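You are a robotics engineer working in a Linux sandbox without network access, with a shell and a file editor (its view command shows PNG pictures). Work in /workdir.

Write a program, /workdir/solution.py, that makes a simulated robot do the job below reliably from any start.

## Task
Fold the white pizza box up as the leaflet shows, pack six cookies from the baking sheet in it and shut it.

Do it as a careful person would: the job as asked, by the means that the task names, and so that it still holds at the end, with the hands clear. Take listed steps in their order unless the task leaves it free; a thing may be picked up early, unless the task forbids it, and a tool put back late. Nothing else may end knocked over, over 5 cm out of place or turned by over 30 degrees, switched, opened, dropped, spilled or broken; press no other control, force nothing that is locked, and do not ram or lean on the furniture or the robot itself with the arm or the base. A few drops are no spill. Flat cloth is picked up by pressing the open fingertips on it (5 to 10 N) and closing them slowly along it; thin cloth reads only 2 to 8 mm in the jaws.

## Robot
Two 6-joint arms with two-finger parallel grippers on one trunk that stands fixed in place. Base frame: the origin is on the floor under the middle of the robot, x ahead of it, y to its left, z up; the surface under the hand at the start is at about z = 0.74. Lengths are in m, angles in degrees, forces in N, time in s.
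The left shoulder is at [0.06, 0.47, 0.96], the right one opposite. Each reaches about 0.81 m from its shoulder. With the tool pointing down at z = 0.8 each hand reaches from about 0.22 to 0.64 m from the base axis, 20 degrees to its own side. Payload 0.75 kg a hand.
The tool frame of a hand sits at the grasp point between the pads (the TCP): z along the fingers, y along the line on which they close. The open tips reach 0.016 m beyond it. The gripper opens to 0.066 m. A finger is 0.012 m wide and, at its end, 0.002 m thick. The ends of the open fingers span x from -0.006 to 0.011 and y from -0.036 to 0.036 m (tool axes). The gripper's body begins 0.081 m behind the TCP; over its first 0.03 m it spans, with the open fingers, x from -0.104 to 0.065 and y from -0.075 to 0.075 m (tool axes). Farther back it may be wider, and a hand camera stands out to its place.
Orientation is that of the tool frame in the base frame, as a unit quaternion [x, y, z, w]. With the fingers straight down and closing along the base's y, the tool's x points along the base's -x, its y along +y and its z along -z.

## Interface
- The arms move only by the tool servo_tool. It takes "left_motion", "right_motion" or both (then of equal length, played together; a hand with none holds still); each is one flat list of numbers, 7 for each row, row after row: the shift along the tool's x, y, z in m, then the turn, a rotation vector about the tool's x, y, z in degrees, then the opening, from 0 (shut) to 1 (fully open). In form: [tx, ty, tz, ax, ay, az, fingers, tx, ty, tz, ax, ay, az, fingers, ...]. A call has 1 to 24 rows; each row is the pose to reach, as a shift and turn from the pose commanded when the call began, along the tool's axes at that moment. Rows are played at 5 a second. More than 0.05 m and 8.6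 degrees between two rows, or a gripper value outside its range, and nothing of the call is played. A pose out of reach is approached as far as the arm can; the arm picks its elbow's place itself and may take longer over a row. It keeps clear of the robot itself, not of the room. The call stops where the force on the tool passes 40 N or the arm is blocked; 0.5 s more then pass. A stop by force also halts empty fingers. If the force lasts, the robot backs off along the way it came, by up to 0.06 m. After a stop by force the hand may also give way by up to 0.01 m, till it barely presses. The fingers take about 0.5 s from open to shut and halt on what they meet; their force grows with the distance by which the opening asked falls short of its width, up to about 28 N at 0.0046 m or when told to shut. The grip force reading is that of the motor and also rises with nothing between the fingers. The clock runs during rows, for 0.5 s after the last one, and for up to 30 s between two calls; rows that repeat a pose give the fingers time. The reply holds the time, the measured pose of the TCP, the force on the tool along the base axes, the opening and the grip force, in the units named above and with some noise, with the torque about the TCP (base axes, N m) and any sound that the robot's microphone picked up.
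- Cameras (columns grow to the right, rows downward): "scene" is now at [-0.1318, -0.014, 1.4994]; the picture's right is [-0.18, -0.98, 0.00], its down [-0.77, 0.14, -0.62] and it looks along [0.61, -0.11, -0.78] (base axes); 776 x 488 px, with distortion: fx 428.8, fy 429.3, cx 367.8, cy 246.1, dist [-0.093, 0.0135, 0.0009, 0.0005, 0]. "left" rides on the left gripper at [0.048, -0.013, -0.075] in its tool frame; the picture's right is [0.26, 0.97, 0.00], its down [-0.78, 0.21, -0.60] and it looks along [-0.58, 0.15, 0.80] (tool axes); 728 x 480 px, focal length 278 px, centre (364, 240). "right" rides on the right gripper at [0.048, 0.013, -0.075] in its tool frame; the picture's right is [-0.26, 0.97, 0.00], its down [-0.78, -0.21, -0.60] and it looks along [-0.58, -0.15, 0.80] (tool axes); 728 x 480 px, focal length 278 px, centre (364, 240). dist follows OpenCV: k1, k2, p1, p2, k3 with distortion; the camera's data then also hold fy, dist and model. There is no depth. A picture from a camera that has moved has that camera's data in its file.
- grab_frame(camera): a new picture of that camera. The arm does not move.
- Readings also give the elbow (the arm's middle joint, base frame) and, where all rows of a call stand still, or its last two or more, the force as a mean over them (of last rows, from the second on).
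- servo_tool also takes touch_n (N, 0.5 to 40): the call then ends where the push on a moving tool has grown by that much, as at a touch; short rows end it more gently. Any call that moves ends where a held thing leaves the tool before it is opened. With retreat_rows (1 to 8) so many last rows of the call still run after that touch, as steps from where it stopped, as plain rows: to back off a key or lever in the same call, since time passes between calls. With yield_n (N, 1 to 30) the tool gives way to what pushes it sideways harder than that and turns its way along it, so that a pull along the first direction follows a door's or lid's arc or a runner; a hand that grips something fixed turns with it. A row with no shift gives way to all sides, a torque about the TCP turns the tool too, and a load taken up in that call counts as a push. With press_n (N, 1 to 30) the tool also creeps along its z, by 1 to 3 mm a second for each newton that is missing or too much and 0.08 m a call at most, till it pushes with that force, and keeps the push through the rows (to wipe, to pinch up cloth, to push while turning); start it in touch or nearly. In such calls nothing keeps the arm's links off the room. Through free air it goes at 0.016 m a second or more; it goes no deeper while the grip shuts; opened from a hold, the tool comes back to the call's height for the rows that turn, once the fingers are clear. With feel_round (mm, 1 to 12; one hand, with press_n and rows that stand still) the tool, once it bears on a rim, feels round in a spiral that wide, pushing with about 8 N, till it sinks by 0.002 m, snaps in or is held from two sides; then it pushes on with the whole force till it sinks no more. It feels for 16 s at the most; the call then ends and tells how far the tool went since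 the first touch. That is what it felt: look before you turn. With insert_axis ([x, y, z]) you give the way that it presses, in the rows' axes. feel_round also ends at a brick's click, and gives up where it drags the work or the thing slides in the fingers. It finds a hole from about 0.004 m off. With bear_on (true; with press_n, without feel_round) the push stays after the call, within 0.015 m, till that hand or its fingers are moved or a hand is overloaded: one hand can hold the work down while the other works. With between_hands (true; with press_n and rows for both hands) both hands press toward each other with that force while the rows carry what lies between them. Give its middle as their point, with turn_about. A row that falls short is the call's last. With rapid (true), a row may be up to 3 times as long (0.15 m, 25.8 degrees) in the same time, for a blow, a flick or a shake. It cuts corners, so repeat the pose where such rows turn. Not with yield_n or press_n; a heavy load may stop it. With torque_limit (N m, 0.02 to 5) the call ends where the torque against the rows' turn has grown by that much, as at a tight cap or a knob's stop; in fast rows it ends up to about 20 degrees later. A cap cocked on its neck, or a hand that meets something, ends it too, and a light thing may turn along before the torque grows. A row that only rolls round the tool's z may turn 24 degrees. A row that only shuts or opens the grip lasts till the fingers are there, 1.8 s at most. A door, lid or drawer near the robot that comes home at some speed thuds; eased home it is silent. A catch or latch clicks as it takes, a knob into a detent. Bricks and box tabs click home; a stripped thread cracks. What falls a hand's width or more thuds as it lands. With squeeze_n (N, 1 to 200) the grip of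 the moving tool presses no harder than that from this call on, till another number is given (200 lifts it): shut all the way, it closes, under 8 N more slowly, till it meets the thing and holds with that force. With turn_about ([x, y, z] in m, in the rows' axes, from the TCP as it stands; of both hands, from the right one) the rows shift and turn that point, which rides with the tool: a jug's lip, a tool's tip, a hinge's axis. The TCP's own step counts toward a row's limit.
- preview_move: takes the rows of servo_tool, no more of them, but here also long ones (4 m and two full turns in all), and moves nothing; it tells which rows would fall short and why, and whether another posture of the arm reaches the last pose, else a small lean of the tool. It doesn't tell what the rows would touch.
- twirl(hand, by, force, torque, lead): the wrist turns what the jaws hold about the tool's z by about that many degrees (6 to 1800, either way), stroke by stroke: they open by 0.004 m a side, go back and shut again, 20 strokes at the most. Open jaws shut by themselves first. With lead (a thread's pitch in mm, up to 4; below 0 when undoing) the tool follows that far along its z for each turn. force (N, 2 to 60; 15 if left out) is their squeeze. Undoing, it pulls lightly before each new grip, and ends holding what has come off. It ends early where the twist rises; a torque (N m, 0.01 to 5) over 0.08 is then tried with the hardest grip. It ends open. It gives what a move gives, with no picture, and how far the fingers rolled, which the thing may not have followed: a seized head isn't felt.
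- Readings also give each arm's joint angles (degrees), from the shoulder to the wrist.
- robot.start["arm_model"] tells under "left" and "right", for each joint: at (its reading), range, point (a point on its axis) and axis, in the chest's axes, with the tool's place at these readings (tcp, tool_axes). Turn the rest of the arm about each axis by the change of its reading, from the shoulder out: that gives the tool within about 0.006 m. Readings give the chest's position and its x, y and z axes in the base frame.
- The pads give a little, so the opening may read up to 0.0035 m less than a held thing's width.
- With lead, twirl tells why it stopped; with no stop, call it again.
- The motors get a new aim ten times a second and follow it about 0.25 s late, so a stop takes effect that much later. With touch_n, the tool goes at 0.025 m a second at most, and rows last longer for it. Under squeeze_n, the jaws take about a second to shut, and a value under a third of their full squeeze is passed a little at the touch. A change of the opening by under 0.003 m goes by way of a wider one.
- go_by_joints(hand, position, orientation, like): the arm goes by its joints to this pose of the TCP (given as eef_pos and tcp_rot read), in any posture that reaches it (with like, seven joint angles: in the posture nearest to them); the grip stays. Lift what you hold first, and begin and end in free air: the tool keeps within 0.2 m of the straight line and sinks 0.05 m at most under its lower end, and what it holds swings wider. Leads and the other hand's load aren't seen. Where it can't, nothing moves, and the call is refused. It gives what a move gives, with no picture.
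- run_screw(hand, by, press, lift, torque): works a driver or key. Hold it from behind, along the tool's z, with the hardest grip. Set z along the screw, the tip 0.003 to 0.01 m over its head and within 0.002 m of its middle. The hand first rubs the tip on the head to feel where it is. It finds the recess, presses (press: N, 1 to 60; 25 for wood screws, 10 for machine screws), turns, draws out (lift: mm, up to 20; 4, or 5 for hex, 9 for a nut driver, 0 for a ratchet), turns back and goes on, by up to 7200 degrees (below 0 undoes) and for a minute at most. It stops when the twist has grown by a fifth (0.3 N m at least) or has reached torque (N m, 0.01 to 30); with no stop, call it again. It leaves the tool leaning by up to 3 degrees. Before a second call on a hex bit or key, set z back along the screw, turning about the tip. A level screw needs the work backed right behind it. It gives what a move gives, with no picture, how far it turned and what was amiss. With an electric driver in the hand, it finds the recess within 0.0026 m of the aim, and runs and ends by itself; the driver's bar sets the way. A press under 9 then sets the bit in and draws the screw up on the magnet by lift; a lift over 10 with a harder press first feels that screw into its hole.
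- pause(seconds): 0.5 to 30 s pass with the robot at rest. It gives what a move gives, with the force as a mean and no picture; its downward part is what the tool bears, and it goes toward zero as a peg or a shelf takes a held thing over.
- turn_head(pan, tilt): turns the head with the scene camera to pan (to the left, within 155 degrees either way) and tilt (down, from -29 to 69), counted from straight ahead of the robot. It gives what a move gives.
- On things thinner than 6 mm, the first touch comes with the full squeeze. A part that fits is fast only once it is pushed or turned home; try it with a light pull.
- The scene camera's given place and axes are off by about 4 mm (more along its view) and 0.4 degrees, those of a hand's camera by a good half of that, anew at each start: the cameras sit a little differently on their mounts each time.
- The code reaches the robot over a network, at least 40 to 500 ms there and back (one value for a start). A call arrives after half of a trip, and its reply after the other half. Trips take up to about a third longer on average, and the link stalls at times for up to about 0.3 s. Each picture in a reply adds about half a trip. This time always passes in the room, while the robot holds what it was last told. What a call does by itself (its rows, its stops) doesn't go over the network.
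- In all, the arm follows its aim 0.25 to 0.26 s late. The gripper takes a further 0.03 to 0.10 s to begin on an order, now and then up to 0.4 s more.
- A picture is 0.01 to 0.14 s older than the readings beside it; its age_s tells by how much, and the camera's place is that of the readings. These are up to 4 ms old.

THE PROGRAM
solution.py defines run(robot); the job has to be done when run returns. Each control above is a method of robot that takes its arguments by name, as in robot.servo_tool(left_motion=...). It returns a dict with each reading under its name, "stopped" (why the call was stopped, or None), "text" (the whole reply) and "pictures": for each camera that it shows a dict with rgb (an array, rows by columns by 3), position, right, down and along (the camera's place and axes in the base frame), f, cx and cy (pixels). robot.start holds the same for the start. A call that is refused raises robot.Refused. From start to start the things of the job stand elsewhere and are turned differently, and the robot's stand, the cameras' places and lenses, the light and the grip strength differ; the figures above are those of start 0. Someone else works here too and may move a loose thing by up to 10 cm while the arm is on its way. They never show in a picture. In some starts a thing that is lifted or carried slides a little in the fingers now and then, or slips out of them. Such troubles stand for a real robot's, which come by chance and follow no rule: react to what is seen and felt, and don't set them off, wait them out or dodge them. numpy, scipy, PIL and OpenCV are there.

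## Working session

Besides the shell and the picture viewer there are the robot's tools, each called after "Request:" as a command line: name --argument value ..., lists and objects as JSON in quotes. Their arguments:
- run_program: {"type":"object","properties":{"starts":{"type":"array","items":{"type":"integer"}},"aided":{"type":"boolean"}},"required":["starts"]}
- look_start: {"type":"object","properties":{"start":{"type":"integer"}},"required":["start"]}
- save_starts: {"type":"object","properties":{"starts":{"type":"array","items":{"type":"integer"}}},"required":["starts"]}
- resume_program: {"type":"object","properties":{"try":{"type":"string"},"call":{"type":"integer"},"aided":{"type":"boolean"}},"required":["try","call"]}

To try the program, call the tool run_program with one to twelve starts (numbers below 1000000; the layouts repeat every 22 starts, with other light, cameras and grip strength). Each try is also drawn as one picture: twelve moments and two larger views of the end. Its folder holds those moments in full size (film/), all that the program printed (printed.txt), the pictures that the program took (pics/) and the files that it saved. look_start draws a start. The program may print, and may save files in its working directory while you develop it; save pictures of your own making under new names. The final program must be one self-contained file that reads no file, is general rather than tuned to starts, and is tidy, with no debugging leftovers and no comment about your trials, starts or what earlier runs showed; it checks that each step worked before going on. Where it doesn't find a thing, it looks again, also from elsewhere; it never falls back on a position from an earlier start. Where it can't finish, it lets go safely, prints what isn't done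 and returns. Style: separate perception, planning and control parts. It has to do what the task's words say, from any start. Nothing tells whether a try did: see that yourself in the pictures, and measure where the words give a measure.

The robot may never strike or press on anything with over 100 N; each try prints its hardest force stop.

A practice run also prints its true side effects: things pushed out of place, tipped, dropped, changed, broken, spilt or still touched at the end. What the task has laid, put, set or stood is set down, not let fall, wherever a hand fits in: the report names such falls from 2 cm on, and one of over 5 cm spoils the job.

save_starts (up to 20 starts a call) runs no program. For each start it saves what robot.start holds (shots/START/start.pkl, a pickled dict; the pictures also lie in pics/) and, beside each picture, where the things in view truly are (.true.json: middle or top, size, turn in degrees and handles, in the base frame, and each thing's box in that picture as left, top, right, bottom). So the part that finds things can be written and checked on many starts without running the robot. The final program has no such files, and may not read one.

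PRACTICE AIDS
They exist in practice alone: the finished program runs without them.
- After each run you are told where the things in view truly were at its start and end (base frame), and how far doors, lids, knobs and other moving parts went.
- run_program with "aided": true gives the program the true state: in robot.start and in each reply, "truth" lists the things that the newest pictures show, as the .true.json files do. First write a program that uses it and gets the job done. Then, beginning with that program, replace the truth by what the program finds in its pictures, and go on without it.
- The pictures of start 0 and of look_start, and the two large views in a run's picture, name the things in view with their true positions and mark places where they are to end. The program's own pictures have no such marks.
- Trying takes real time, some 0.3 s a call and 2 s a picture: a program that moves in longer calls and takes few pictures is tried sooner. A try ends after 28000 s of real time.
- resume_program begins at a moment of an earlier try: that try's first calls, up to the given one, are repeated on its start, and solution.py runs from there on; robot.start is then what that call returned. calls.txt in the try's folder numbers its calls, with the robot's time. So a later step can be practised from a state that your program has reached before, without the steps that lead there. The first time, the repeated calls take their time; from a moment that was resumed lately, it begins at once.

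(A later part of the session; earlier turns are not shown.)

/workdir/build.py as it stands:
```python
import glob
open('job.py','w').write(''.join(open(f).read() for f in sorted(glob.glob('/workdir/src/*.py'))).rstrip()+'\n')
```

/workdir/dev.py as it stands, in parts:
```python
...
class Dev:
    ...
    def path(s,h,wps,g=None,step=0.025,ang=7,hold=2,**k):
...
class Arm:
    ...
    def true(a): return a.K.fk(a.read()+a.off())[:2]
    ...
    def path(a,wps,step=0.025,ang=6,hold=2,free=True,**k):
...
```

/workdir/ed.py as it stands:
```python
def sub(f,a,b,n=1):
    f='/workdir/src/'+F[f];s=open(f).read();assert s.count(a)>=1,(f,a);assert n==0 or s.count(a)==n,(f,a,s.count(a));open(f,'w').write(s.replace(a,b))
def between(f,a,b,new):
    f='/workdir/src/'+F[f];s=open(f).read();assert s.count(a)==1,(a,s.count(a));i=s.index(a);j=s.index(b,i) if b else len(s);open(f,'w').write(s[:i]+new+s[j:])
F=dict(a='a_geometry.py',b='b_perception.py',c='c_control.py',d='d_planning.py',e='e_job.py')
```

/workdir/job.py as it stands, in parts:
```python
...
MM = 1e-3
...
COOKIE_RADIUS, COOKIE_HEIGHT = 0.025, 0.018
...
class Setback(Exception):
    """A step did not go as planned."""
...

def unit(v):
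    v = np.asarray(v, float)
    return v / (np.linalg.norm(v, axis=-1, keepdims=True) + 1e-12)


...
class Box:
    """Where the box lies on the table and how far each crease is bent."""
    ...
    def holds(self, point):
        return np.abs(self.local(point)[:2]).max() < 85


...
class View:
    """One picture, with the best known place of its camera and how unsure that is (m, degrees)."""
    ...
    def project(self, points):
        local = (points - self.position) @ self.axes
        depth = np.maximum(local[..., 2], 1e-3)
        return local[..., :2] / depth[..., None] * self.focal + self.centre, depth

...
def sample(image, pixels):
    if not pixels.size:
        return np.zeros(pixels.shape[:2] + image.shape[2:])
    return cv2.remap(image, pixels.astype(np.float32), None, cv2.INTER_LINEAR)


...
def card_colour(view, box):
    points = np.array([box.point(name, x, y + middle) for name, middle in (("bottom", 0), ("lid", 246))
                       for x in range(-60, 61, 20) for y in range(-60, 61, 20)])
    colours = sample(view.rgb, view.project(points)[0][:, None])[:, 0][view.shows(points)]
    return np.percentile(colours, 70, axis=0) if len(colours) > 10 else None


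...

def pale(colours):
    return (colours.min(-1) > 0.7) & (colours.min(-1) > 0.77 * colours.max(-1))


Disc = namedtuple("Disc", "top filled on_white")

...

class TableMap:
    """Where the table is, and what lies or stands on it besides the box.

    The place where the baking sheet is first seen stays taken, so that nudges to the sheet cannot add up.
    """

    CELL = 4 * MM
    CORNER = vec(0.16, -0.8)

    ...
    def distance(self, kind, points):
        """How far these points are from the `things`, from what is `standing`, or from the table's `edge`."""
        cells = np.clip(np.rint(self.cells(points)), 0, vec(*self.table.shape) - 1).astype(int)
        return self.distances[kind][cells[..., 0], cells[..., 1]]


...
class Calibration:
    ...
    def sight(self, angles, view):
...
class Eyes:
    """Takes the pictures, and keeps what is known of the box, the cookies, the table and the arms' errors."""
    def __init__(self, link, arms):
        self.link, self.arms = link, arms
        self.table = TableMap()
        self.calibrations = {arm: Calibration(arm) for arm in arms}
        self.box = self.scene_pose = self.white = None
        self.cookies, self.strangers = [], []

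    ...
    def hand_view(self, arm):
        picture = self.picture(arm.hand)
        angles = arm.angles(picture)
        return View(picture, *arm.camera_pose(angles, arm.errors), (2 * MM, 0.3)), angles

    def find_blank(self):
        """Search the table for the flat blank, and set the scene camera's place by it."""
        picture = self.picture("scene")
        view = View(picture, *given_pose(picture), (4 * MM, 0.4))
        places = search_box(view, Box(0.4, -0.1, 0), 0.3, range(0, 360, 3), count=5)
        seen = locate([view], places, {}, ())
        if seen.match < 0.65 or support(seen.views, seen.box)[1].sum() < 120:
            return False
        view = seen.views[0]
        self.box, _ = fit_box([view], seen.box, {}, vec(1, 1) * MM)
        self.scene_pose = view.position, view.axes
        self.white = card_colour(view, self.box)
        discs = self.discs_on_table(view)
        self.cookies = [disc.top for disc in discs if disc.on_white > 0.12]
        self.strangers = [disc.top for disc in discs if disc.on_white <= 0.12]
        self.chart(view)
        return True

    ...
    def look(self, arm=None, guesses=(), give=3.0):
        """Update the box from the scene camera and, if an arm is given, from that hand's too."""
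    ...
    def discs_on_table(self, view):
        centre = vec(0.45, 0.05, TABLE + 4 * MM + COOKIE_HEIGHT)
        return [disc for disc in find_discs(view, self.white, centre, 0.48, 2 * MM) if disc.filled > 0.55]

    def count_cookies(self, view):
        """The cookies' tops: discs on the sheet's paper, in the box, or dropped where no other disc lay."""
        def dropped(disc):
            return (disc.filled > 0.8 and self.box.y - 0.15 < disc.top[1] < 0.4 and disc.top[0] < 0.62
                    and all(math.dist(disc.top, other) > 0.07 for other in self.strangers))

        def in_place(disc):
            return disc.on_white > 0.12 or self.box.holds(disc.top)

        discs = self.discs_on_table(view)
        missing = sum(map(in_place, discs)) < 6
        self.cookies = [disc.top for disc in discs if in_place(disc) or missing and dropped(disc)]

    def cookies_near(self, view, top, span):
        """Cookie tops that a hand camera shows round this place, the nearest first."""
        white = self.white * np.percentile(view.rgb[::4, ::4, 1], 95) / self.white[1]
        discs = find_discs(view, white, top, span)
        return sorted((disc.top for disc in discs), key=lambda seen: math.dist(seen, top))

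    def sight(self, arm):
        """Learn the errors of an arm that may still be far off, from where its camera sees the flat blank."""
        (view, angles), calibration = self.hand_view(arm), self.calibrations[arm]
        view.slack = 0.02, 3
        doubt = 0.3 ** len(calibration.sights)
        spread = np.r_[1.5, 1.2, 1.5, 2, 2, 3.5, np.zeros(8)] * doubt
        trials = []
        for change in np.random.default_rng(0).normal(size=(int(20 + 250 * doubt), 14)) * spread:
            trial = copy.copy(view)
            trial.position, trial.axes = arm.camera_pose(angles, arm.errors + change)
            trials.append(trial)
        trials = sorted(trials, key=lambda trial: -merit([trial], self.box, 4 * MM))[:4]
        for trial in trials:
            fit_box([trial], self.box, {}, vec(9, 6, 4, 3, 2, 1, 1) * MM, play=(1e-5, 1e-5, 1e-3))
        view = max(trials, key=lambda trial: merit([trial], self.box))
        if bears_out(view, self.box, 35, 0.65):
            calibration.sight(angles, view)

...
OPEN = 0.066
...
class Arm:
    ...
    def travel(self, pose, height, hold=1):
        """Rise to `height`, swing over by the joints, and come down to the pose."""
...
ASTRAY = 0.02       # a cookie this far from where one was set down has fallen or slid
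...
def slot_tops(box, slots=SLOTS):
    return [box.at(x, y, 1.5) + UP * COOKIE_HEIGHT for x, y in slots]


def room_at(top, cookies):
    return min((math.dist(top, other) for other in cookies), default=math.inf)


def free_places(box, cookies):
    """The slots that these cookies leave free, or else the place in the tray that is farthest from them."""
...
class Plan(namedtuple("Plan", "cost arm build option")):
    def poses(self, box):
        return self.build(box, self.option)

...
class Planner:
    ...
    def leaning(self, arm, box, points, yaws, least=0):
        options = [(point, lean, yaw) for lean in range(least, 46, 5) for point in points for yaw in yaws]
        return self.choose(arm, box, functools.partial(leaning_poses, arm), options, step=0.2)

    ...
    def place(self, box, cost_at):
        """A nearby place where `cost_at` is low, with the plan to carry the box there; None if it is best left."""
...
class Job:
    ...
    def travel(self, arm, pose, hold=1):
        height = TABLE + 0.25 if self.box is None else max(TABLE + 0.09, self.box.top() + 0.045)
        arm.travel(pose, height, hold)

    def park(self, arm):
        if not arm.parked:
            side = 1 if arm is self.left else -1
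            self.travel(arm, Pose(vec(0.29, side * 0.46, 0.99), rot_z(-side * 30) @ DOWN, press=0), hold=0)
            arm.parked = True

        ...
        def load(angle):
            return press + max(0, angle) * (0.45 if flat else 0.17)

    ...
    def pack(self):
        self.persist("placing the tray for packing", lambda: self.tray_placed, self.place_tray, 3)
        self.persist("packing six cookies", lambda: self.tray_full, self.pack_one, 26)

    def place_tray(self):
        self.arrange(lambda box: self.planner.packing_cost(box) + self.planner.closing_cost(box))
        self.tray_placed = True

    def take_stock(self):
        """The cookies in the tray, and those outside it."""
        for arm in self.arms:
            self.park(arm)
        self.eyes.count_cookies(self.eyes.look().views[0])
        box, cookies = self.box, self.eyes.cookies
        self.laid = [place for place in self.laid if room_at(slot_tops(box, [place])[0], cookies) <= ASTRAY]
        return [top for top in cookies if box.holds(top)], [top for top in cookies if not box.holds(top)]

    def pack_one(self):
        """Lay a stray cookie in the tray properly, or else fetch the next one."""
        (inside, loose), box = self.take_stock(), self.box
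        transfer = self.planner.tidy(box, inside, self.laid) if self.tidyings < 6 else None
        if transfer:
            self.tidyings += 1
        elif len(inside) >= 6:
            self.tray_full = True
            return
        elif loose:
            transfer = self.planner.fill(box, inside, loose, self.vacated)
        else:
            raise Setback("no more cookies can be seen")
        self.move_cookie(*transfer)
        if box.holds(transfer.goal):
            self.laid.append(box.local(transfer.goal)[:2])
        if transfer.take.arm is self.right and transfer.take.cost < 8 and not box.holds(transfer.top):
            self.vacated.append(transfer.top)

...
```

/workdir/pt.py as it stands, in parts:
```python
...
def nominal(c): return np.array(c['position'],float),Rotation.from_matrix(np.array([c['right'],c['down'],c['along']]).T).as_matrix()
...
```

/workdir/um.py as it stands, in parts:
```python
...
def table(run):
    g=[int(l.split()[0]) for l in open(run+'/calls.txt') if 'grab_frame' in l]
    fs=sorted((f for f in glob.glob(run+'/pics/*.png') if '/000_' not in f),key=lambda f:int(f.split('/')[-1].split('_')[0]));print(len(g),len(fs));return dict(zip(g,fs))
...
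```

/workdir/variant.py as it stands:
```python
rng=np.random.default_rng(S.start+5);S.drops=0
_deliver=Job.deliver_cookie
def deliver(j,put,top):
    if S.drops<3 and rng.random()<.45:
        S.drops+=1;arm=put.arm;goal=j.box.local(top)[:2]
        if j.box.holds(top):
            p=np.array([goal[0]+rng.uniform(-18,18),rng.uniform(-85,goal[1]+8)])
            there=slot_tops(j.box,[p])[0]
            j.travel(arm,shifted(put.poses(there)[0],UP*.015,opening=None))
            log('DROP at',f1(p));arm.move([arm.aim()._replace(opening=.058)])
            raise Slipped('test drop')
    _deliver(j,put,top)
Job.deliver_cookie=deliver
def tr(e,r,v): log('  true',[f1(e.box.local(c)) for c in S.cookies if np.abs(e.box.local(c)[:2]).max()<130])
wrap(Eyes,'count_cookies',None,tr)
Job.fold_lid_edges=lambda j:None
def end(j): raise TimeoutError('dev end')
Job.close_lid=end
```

View /workdir/v/a.png

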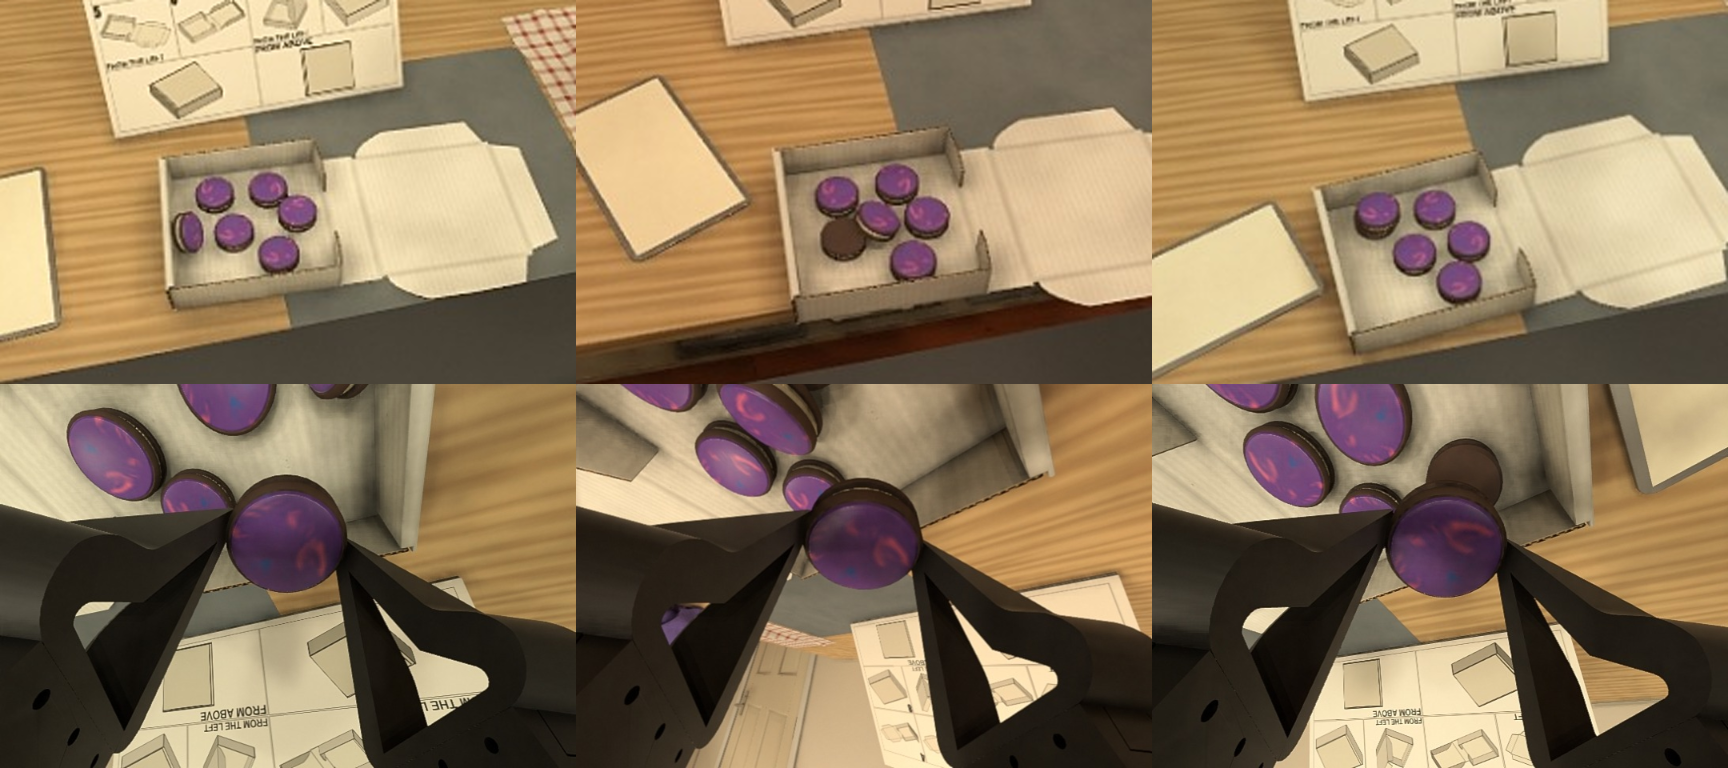

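```bash
cd /workdir && sed -n 21,28p src/d_planning.py; grep -n "def leaning" -A4 src/d_planning.py | tail -5; grep -n "def distance" -B16 -A10 src/b_perception.py; grep -n "^def sample" -A6 src/b_perception.py; grep -n "def project" -A16 src/b_perception.py; python3 - <<'EOF'
import cv2,numpy as np
for f,p,w in (('078_start19/p0632s.jpg',(349,264),(470,240)),('078_start21/p0545l.jpg',(395,105),(400,30))):
    im=cv2.imread('/workdir/runs/'+f)[...,::-1].astype(float);g=lambda p:im[p[1]-5:p[1]+5,p[0]-5:p[0]+5].reshape(-1,3)
    c=g(p)/g(w).mean(0);print(c.mean(0),(c[:,0]/c[:,1]).mean(),(c[:,0]/c[:,1]).std(),g(w).mean(0))
    if 'l.jpg' in f:
        for q in((150,250),(600,400),(220,300)): c=g(q)/g(w).mean(0);print('finger',c.mean(0))
EOF
```

```text
def leaning_poses(arm, box, option):
    """Shut fingers at a point (mm on the box), leaning away from the shoulder to reach it."""
    point, lean, yaw = option
    tip = box.at(*point)
    pose = Pose(tip, turn(cross(outward(arm, tip), UP) * lean) @ box.axes @ rot_z(yaw) @ DOWN, 0)
    return [pose] if point[2] > 5 else [shifted(pose, UP * 0.06), pose._replace(press=15)]
405:    def leaning(self, arm, box, points, yaws, least=0):
406-        options = [(point, lean, yaw) for lean in range(least, 46, 5) for point in points for yaw in yaws]
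407-        return self.choose(arm, box, functools.partial(leaning_poses, arm), options, step=0.2)
408-
409-    def pin(self, arm, box, y):
398-            self.sheet = things & by_cookies
399-        self.table |= seen & (wood | mat)
400-        self.things = np.where(seen, things, self.things)
401-        self.standing |= standing & things & ~by_cookies & ~self.sheet
402-        under = np.zeros(self.table.shape, np.uint8)
403-        for name in ("bottom", "lid") if box.angles["back"] < 3 else ("bottom",):
404-            cv2.fillConvexPoly(under, np.rint(self.cells(box.corners(name))[:, ::-1]).astype(np.int32), 1)
405-        self.things = self.things & (under == 0) | self.sheet
406-        support = cv2.morphologyEx((self.table | self.things).astype(np.uint8), cv2.MORPH_OPEN, block)
407-        self.distances = {"things": self.distance_to(self.things),
408-                          "standing": self.distance_to(self.standing),
409-                          "edge": self.near_edge(support > 0)}
410-
411-    def cells(self, points):
412-        return (points[..., :2] - self.CORNER) / self.CELL
413-
414:    def distance_to(self, mask):
415-        """Distance to the marked cells, below zero within them."""
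416-        outside, inside = (cv2.distanceTransform(m.astype(np.uint8), cv2.DIST_L2, 3) for m in (~mask, mask))
417-        return np.clip(outside - inside, -200, 200) * self.CELL
418-
419-    def near_edge(self, support):
420-        """Distance beyond a straight line along the nearest cells that are known to be table."""
421-        first = np.where(support.any(0), support.argmax(0), len(support))
422-        columns = np.flatnonzero((np.abs(self.grid[0, :, 1]) < 0.5) & (first < 70))
423-        if len(columns) < 20:
424-            return self.grid[..., 0] - 0.25
425-        line = least_squares(lambda k: k[0] + k[1] * self.grid[0, columns, 1] - first[columns],
426-                             [np.percentile(first[columns], 20), 0], loss="cauchy").x
427-        return (np.arange(len(support))[:, None] - line[0] - line[1] * self.grid[..., 1]) * self.CELL
428-
429:    def distance(self, kind, points):
430-        """How far these points are from the `things`, from what is `standing`, or from the table's `edge`."""
431-        cells = np.clip(np.rint(self.cells(points)), 0, vec(*self.table.shape) - 1).astype(int)
432-        return self.distances[kind][cells[..., 0], cells[..., 1]]
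433-
434-
435-def given_pose(picture):
436-    axes = np.array([picture["right"], picture["down"], picture["along"]]).T
437-    return vec(*picture["position"]), Rotation.from_matrix(axes).as_matrix()
438-
439-
53:def sample(image, pixels):
54-    if not pixels.size:
55-        return np.zeros(pixels.shape[:2] + image.shape[2:])
56-    return cv2.remap(image, pixels.astype(np.float32), None, cv2.INTER_LINEAR)
57-
58-
59-def trace_blank(step=7):
35:    def project(self, points):
36-        local = (points - self.position) @ self.axes
37-        depth = np.maximum(local[..., 2], 1e-3)
38-        return local[..., :2] / depth[..., None] * self.focal + self.centre, depth
39-
40-    def ray(self, pixels):
41-        flat = (pixels - self.centre) / self.focal
42-        return unit(np.concatenate([flat, np.ones_like(flat[..., :1])], -1) @ self.axes.T)
43-
44-    def on_plane(self, pixels, height):
45-        rays = self.ray(pixels)
46-        return self.position + rays * ((height - self.position[2]) / np.minimum(rays[..., 2:], -1e-3))
47-
48-    def shows(self, points):
49-        pixels, depth = self.project(points)
50-        return (sample(self.clear, pixels[:, None])[:, 0] > 0.5) & (depth > 0.03)
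51-
[0.35941204 0.27961969 0.25200323] 1.2858230452280615 0.022882163682821238 [231.99 202.99 160.99]
[0.37031606 0.29643222 0.26946508] 1.2498291570537203 0.01999341697566551 [184.14 166.21 134.6 ]
finger [0.21586836 0.19703989 0.18387816]
finger [0.95144998 0.91757415 0.84502229]
finger [0.13717823 0.12285663 0.10594354]
```

```bash
cd /workdir && grep -n "^def unit" -A4 src/a_geometry.py && cat > /tmp/e4.py <<'EOF'
from ed import *
sub('d','''def room_at(top, cookies):
    return min((math.dist(top, other) for other in cookies), default=math.inf)


''','')
sub('a','def unit(','''def room_at(point, others):
    return min((math.dist(point, other) for other in others), default=math.inf)


def unit(''')
sub('b','def pale(colours):','''def brown(colours):
    """Whether they are those of a cookie's underside."""
    red, green, blue = np.moveaxis(colours, -1, 0)
    return (red > 1.18 * green) & (blue < 1.15 * green) & (red > 0.15) & (red < 0.6)


def pale(colours):''')
between('b','Disc = namedtuple(','class TableMap','''Disc = namedtuple("Disc", "top filled on_white iced")


def find_discs(view, white, centre, span, cell=MM):
    """Cookie tops in the level square round `centre`: first the iced ones, then those that lie upside down."""
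    line = np.arange(-span, span, cell)
    grid = centre + np.stack(np.broadcast_arrays(line[:, None], line[None], 0), -1)
    colours = sample(view.rgb, view.project(grid)[0]) / white
    near = np.arange(-0.04, 0.04 + cell / 2, cell)
    radius = np.hypot(near[:, None], near[None])

    def share(mask, inner, outer):
        ring = ((radius >= inner) & (radius < outer)).astype(np.float32)
        return cv2.filter2D(mask.astype(np.float32), -1, ring / ring.sum(), borderType=cv2.BORDER_CONSTANT)

    icing = COOKIE_RADIUS - 1.5 * MM
    on_white = share(pale(colours), icing + 6 * MM, 0.04)
    discs = []
    for looks in (purple, brown):
        face = cv2.morphologyEx(looks(colours).astype(np.float32), cv2.MORPH_CLOSE, np.ones((3, 3)))
        filled = share(face, 0, icing)
        worth = cv2.GaussianBlur(filled - 0.8 * share(face, icing + MM, icing + 6 * MM), (0, 0), 1)
        while worth.max() > 0.4:
            i, j = np.unravel_index(worth.argmax(), worth.shape)
            if room_at(grid[i, j], [disc.top for disc in discs]) > 0.03:
                discs.append(Disc(grid[i, j], filled[i, j], on_white[i, j] > 0.12, looks is purple))
            cv2.circle(worth, (int(j), int(i)), round(1.5 * COOKIE_RADIUS / cell), 0, -1)
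    return discs


''')
sub('b','''        self.cookies = [disc.top for disc in discs if disc.on_white > 0.12]
        self.strangers = [disc.top for disc in discs if disc.on_white <= 0.12]
''','''        self.cookies = [disc.top for disc in discs if disc.iced and disc.on_white]
        self.strangers = [disc.top for disc in discs if not (disc.iced and disc.on_white)]
''')
between('b','    def count_cookies(','    def sight(self, arm)','''    def count_cookies(self, view):
        """The cookies' tops: iced discs on the sheet's paper or in the box, and any that have fallen."""
        discs = self.discs_on_table(view)
        self.cookies = [disc.top for disc in discs if disc.iced and (disc.on_white or self.box.holds(disc.top))]
        self.overturned = 0
        self.add_fallen(discs)

    def add_fallen(self, discs):
        """Take discs for missing cookies if they lie in the box, or on the table where no other disc lay."""
        for top, filled, _, iced in discs:
            on_table = (filled > 0.8 and self.box.y - 0.15 < top[1] < 0.4 and top[0] < 0.62
                        and self.table.distance("edge", top) > 0 and room_at(top, self.strangers) > 0.07)
            if len(self.cookies) < 6 and room_at(top, self.cookies) > 0.03 and (on_table or self.box.holds(top)):
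                self.cookies.append(top)
                self.overturned += not iced

    def discs_near(self, view, top, span):
        """The discs that a hand camera shows round this place."""
        white = self.white * np.percentile(view.rgb[::4, ::4, 1], 95) / self.white[1]
        return find_discs(view, white, top, span)

    def cookies_near(self, view, top, span):
        """Their tops, the nearest first."""
        return sorted((disc.top for disc in self.discs_near(view, top, span)), key=lambda seen: math.dist(seen, top))

''')
sub('b','self.cookies, self.strangers = [], []','self.cookies, self.strangers, self.overturned = [], [], 0')
between('e','    def take_stock(','    def pack_one(','''    def take_stock(self):
        """The cookies in the tray, and those outside it."""
        for arm in self.arms:
            self.park(arm)
        self.eyes.count_cookies(self.eyes.look().views[0])
        for arm, y in ((self.right, 0), (self.left, -170)):
            if len(self.eyes.cookies) < 6:
                self.seek_cookies(arm, y)
        box, cookies = self.box, self.eyes.cookies
        self.laid = [place for place in self.laid if room_at(slot_tops(box, [place])[0], cookies) <= ASTRAY]
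        return [top for top in cookies if box.holds(top)], [top for top in cookies if not box.holds(top)]

    def seek_cookies(self, arm, y):
        """Look with a hand's camera for cookies that the tray's walls hide from the scene camera."""
        plan = self.planner.leaning(arm, self.box, [(x, y, 170) for x in (0, 50)], (180, 0, 90))
        if plan.cost < 30:
            self.travel(arm, plan.poses(self.box)[0]._replace(opening=OPEN))
            below = slot_tops(self.box, [(0, y)])[0]
            self.eyes.add_fallen(self.eyes.discs_near(self.eyes.hand_view(arm)[0], below, 0.16))
            self.park(arm)

''')
sub('e','''        else:
            raise Setback("no more cookies can be seen")
''','''        else:
            self.misses["cookies"] += 1
            raise (Setback if self.misses["cookies"] < 3 else Unfinished)(f"only {len(inside)} cookies can be seen")
''')
sub('e','''lambda: self.tray_full, self.pack_one, 26)
''','''lambda: self.tray_full, self.pack_one, 26)
        if self.eyes.overturned:
            print("packing six cookies: one that fell lies upside down in the box")
''')
EOF
PYTHONPATH=/workdir python3 /tmp/e4.py && python3 build.py && awk 'length>120' job.py; grep -n "misses" src/e_job.py; cat > /tmp/ck.py <<'EOF'
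import sys;sys.path.insert(0,'/workdir')
from pt import *
from multiprocessing import Pool
def go(f):
    n=f.split('/')[-2];st=pickle.load(open(f,'rb'));TT=[t for cam in('scene','left','right') for t in json.load(open(f'/workdir/shots/{n}/pics/000_{cam}.true.json'))['things']];B=[t for t in TT if t['name']=='white pizza box'][0]
    c=st['pictures']['scene'];v=View(c,*nominal(c),(.004,.4));box=Box(*B['centre'][:2],B['yaw']%360);e=Eyes.__new__(Eyes);e.white=card_colour(v,box)
    if e.white is None: return n+' nowhite'
    d=e.discs_on_table(v)
    return n+f' {sum(x.iced and x.on_white for x in d)} '+' '.join(f'({x.top[0]:.2f},{x.top[1]:.2f}){x.filled:.2f}{"w"*int(x.on_white)}' for x in d if not x.iced)
print(' | '.join(Pool(6).map(go,sorted(glob.glob('/workdir/shots/*/start.pkl'))[:22])))
EOF
python3 /tmp/ck.py | cut -c1-3000
```

```text
47:def unit(v):
48-    v = np.asarray(v, float)
49-    return v / (np.linalg.norm(v, axis=-1, keepdims=True) + 1e-12)
50-
51-
45:        self.misses, self.bends = Counter(), Counter()
222:            cost += self.planner.lever(box, name).cost + 0.2 * min(4, self.misses[name]) * abs(box.yaw - 180)
260:            self.misses[name, "force"] += 1
268:            self.misses[name] += self.angle(name) < (3 if lever.angle < 3 else lever.angle + 2)
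273:        dip, lever.twist, inset, squeeze, press = (FIRST_LIFTS[self.misses[name] % len(FIRST_LIFTS)] if flat else
276:        press *= max(0.7, 0.88 ** self.misses[name, "force"])
362:            if pinned and plan.cost > 15 and not self.misses[name]:
363:                self.misses[name] += 1
532:            self.misses["cookies"] += 1
533:            raise (Setback if self.misses["cookies"] < 3 else Unfinished)(f"only {len(inside)} cookies can be seen")
0 6 (0.59,0.51)0.93 (0.69,0.51)0.96 (0.52,0.37)0.68 (0.22,-0.41)0.62 (0.61,0.30)0.97 (0.22,0.51)0.60 (0.59,0.47)0.92 (0.69,0.26)0.65 (0.67,0.31)0.63 (0.22,0.33)0.67 (0.22,0.41)0.67 (0.22,-0.03)0.67 (0.22,-0.08)0.67 (0.22,0.47)0.67 (0.22,-0.20)0.66 (0.22,-0.15)0.67 | 1 6 (0.44,0.46)0.91 (0.74,0.39)0.70 (0.73,0.46)0.84 (0.65,0.42)0.84 (0.59,0.42)0.95 (0.58,0.36)0.91 (0.46,0.38)0.82 (0.69,0.41)0.80 (0.52,0.37)0.91 (0.50,0.42)0.97 | 10 6 (0.70,0.51)0.86 (0.60,0.50)0.88 (0.53,0.39)0.71 (0.56,0.33)0.63 (0.82,0.34)0.63 (0.22,-0.21)0.67w (0.22,0.07)0.67 | 11 5 (0.23,-0.41)0.96 (0.66,0.27)0.98 (0.59,0.22)0.91 (0.62,0.26)0.92 (0.23,0.47)0.95 (0.57,0.33)0.93 (0.24,0.51)0.76 (0.23,0.42)0.95 (0.23,0.38)0.96 (0.23,0.29)1.00 (0.23,0.18)0.98 (0.23,0.33)0.97 (0.23,-0.10)0.97 (0.64,0.51)0.96 (0.75,0.51)0.96 (0.23,0.02)0.98 (0.23,-0.33)0.98 (0.23,-0.27)0.97 (0.23,0.24)0.99 (0.23,-0.22)0.98 (0.23,-0.18)0.98 (0.23,-0.05)0.99 (0.23,-0.37)0.98 (0.23,-0.14)0.97 (0.24,0.09)0.99 (0.24,0.13)1.00 (0.64,0.44)0.92 (0.75,0.45)0.97 | 12 6 (0.83,0.41)0.83 (0.68,0.44)0.91 (0.83,0.48)0.86 (0.22,0.51)0.67 (0.54,0.51)0.71 (0.68,0.38)0.83 (0.22,-0.38)0.68 (0.62,0.44)0.93 (0.22,-0.33)0.70 (0.73,0.44)0.70 (0.54,0.47)0.67 (0.22,0.18)0.67 (0.22,-0.10)0.66w (0.22,0.24)0.67 (0.22,0.02)0.66w (0.22,0.43)0.67 (0.74,0.39)0.67 (0.57,0.42)0.62 (0.22,-0.25)0.67 | 13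 6 (0.62,0.37)0.77 (0.64,0.32)0.76 (0.47,0.43)0.72 (0.55,0.37)0.94 (0.58,0.51)0.72 (0.62,0.52)0.69 (0.50,0.35)0.88 (0.51,0.31)0.80 | 14 6 (0.77,0.40)0.92 (0.78,0.35)0.66 (0.52,0.36)0.72 (0.62,0.38)0.90 (0.56,0.37)0.95 (0.49,0.42)0.65 | 15 6 (0.82,0.45)0.78w (0.82,0.51)0.73w (0.53,0.25)0.89 (0.56,0.44)0.93 (0.65,0.51)0.96 (0.67,0.27)0.66 (0.49,0.23)0.81 (0.65,0.45)0.97 (0.49,0.32)0.66 (0.60,0.24)0.71 (0.55,0.48)0.93 (0.56,0.51)0.87 | 16 6 (0.22,-0.41)0.64 (0.82,0.45)0.59 (0.66,0.48)0.77 (0.81,0.50)0.66 (0.53,0.42)0.74 (0.58,0.42)0.74 (0.22,0.26)0.61 (0.64,0.44)0.85 | 17 6 (0.73,0.34)0.70 (0.42,0.44)0.82 (0.47,0.36)0.77 (0.59,0.32)0.81 (0.55,0.37)0.94 (0.63,0.32)0.76 (0.56,0.52)0.60 (0.50,0.37)0.91 (0.50,0.32)0.82 (0.55,0.32)0.89 | 18 5 (0.58,0.37)0.93 (0.64,0.32)0.71 (0.45,0.32)0.78 (0.58,0.51)0.70 (0.51,0.37)0.95 (0.61,0.32)0.75 (0.48,0.35)0.77 (0.53,0.52)0.61 (0.91,0.51)0.57w (0.44,0.43)0.60 | 19 6 (0.22,-0.41)0.87 (0.23,0.48)0.83 (0.23,0.31)0.88 (0.23,-0.01)0.93 (0.23,0.17)0.90 (0.22,-0.33)0.91 (0.23,0.26)0.88 (0.22,-0.23)0.90 (0.23,0.42)0.86 (0.23,0.21)0.88 (0.23,0.08)0.96 (0.22,-0.19)0.90 (0.22,-0.27)0.91 (0.72,0.32)0.76 (0.23,0.02)0.94 (0.22,-0.37)0.90 (0.22,-0.12)0.89 (0.75,0.51)0.96 (0.23,0.37)0.84 (0.58,0.38)0.79 (0.22,-0.08)0.92 (0.64,0.51)0.93 (0.61,0.31)0.72 (0.67,0.31)0.98 (0.23,0.13)0.92 (0.58,0.27)0.73 | 2 6 (0.43,0.45)0.92 (0.65,0.38)0.98 (0.73,0.35)0.92 (0.73,0.39)0.89 (0.43,0.42)0.96 (0.66,0.32)0.89 (0.47,0.38)0.97 (0.51,0.32)0.92 | 20 6 (0.78,0.51)0.73 (0.49,0.51)0.56 (0.79,0.45)0.57 (0.53,0.46)0.56 (0.60,0.45)0.88 (0.63,0.48)0.66 | 21 6 (0.62,0.27)0.97 (0.80,0.51)0.59w (0.65,0.51)0.95 (0.51,0.31)0.81 (0.48,0.40)0.78 
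```

```bash
cd /workdir && cat > /tmp/e5.py <<'EOF'
from ed import *
sub('b','''        discs = self.discs_on_table(view)
        self.cookies = [disc.top for disc in discs if disc.iced and disc.on_white]
        self.strangers = [disc.top for disc in discs if not (disc.iced and disc.on_white)]
''','''        discs = [disc for disc in self.discs_on_table(view) if disc.iced]
        self.cookies = [disc.top for disc in discs if disc.on_white]
        self.strangers = [disc.top for disc in discs if not disc.on_white]
''')
between('b','''        """Take discs for missing cookies if''','''            if len(self.cookies) < 6 and room_at''','''        """Take discs for missing cookies if they lie in the box, or on the table where no other disc lay.

        Much else on the table is brown, so outside the box an underside counts only on white ground.
        """
        for top, filled, on_white, iced in discs:
            on_table = (filled > 0.8 and (iced or on_white) and self.box.y - 0.15 < top[1] < 0.4 and top[0] < 0.62
                        and self.table.distance("edge", top) > 0.01 and room_at(top, self.strangers) > 0.07)
''')
EOF
PYTHONPATH=/workdir python3 /tmp/e5.py && python3 build.py && awk 'length>120' job.py; sed -i '/^Job.fold_lid_edges/d;/^def end/d;/^Job.close_lid/d' variant.py && for n in 12 19 8; do python3 dry2.py $n | sed 's/.*pack/pack/' & done; wait; cp devrun.py solution.py
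```

```text
pack cl0/15 cr0/0 cl0/15 cr0/0 cl0/15 cr0/0 cl10/25 cl15/30 cl0/15 shut 0 tuck(12,0,25,-1)c1 bs(10,0,-90)c1
pack cr25/10 Sl10/0 cr25/10 Sl20/5 cr25/10 cr35/20 Sl0/0 cr25/10 cl5/20 shut 0 tuck(16,0,50,-1)c1 bs(10,0,-90)c1
pack cr0/0 cr0/0 cr15/0 cr5/0 cr15/0 cr35/20 shut 0 tuck(20,24,50,-1)c1 bs(10,0,-90)c1
```

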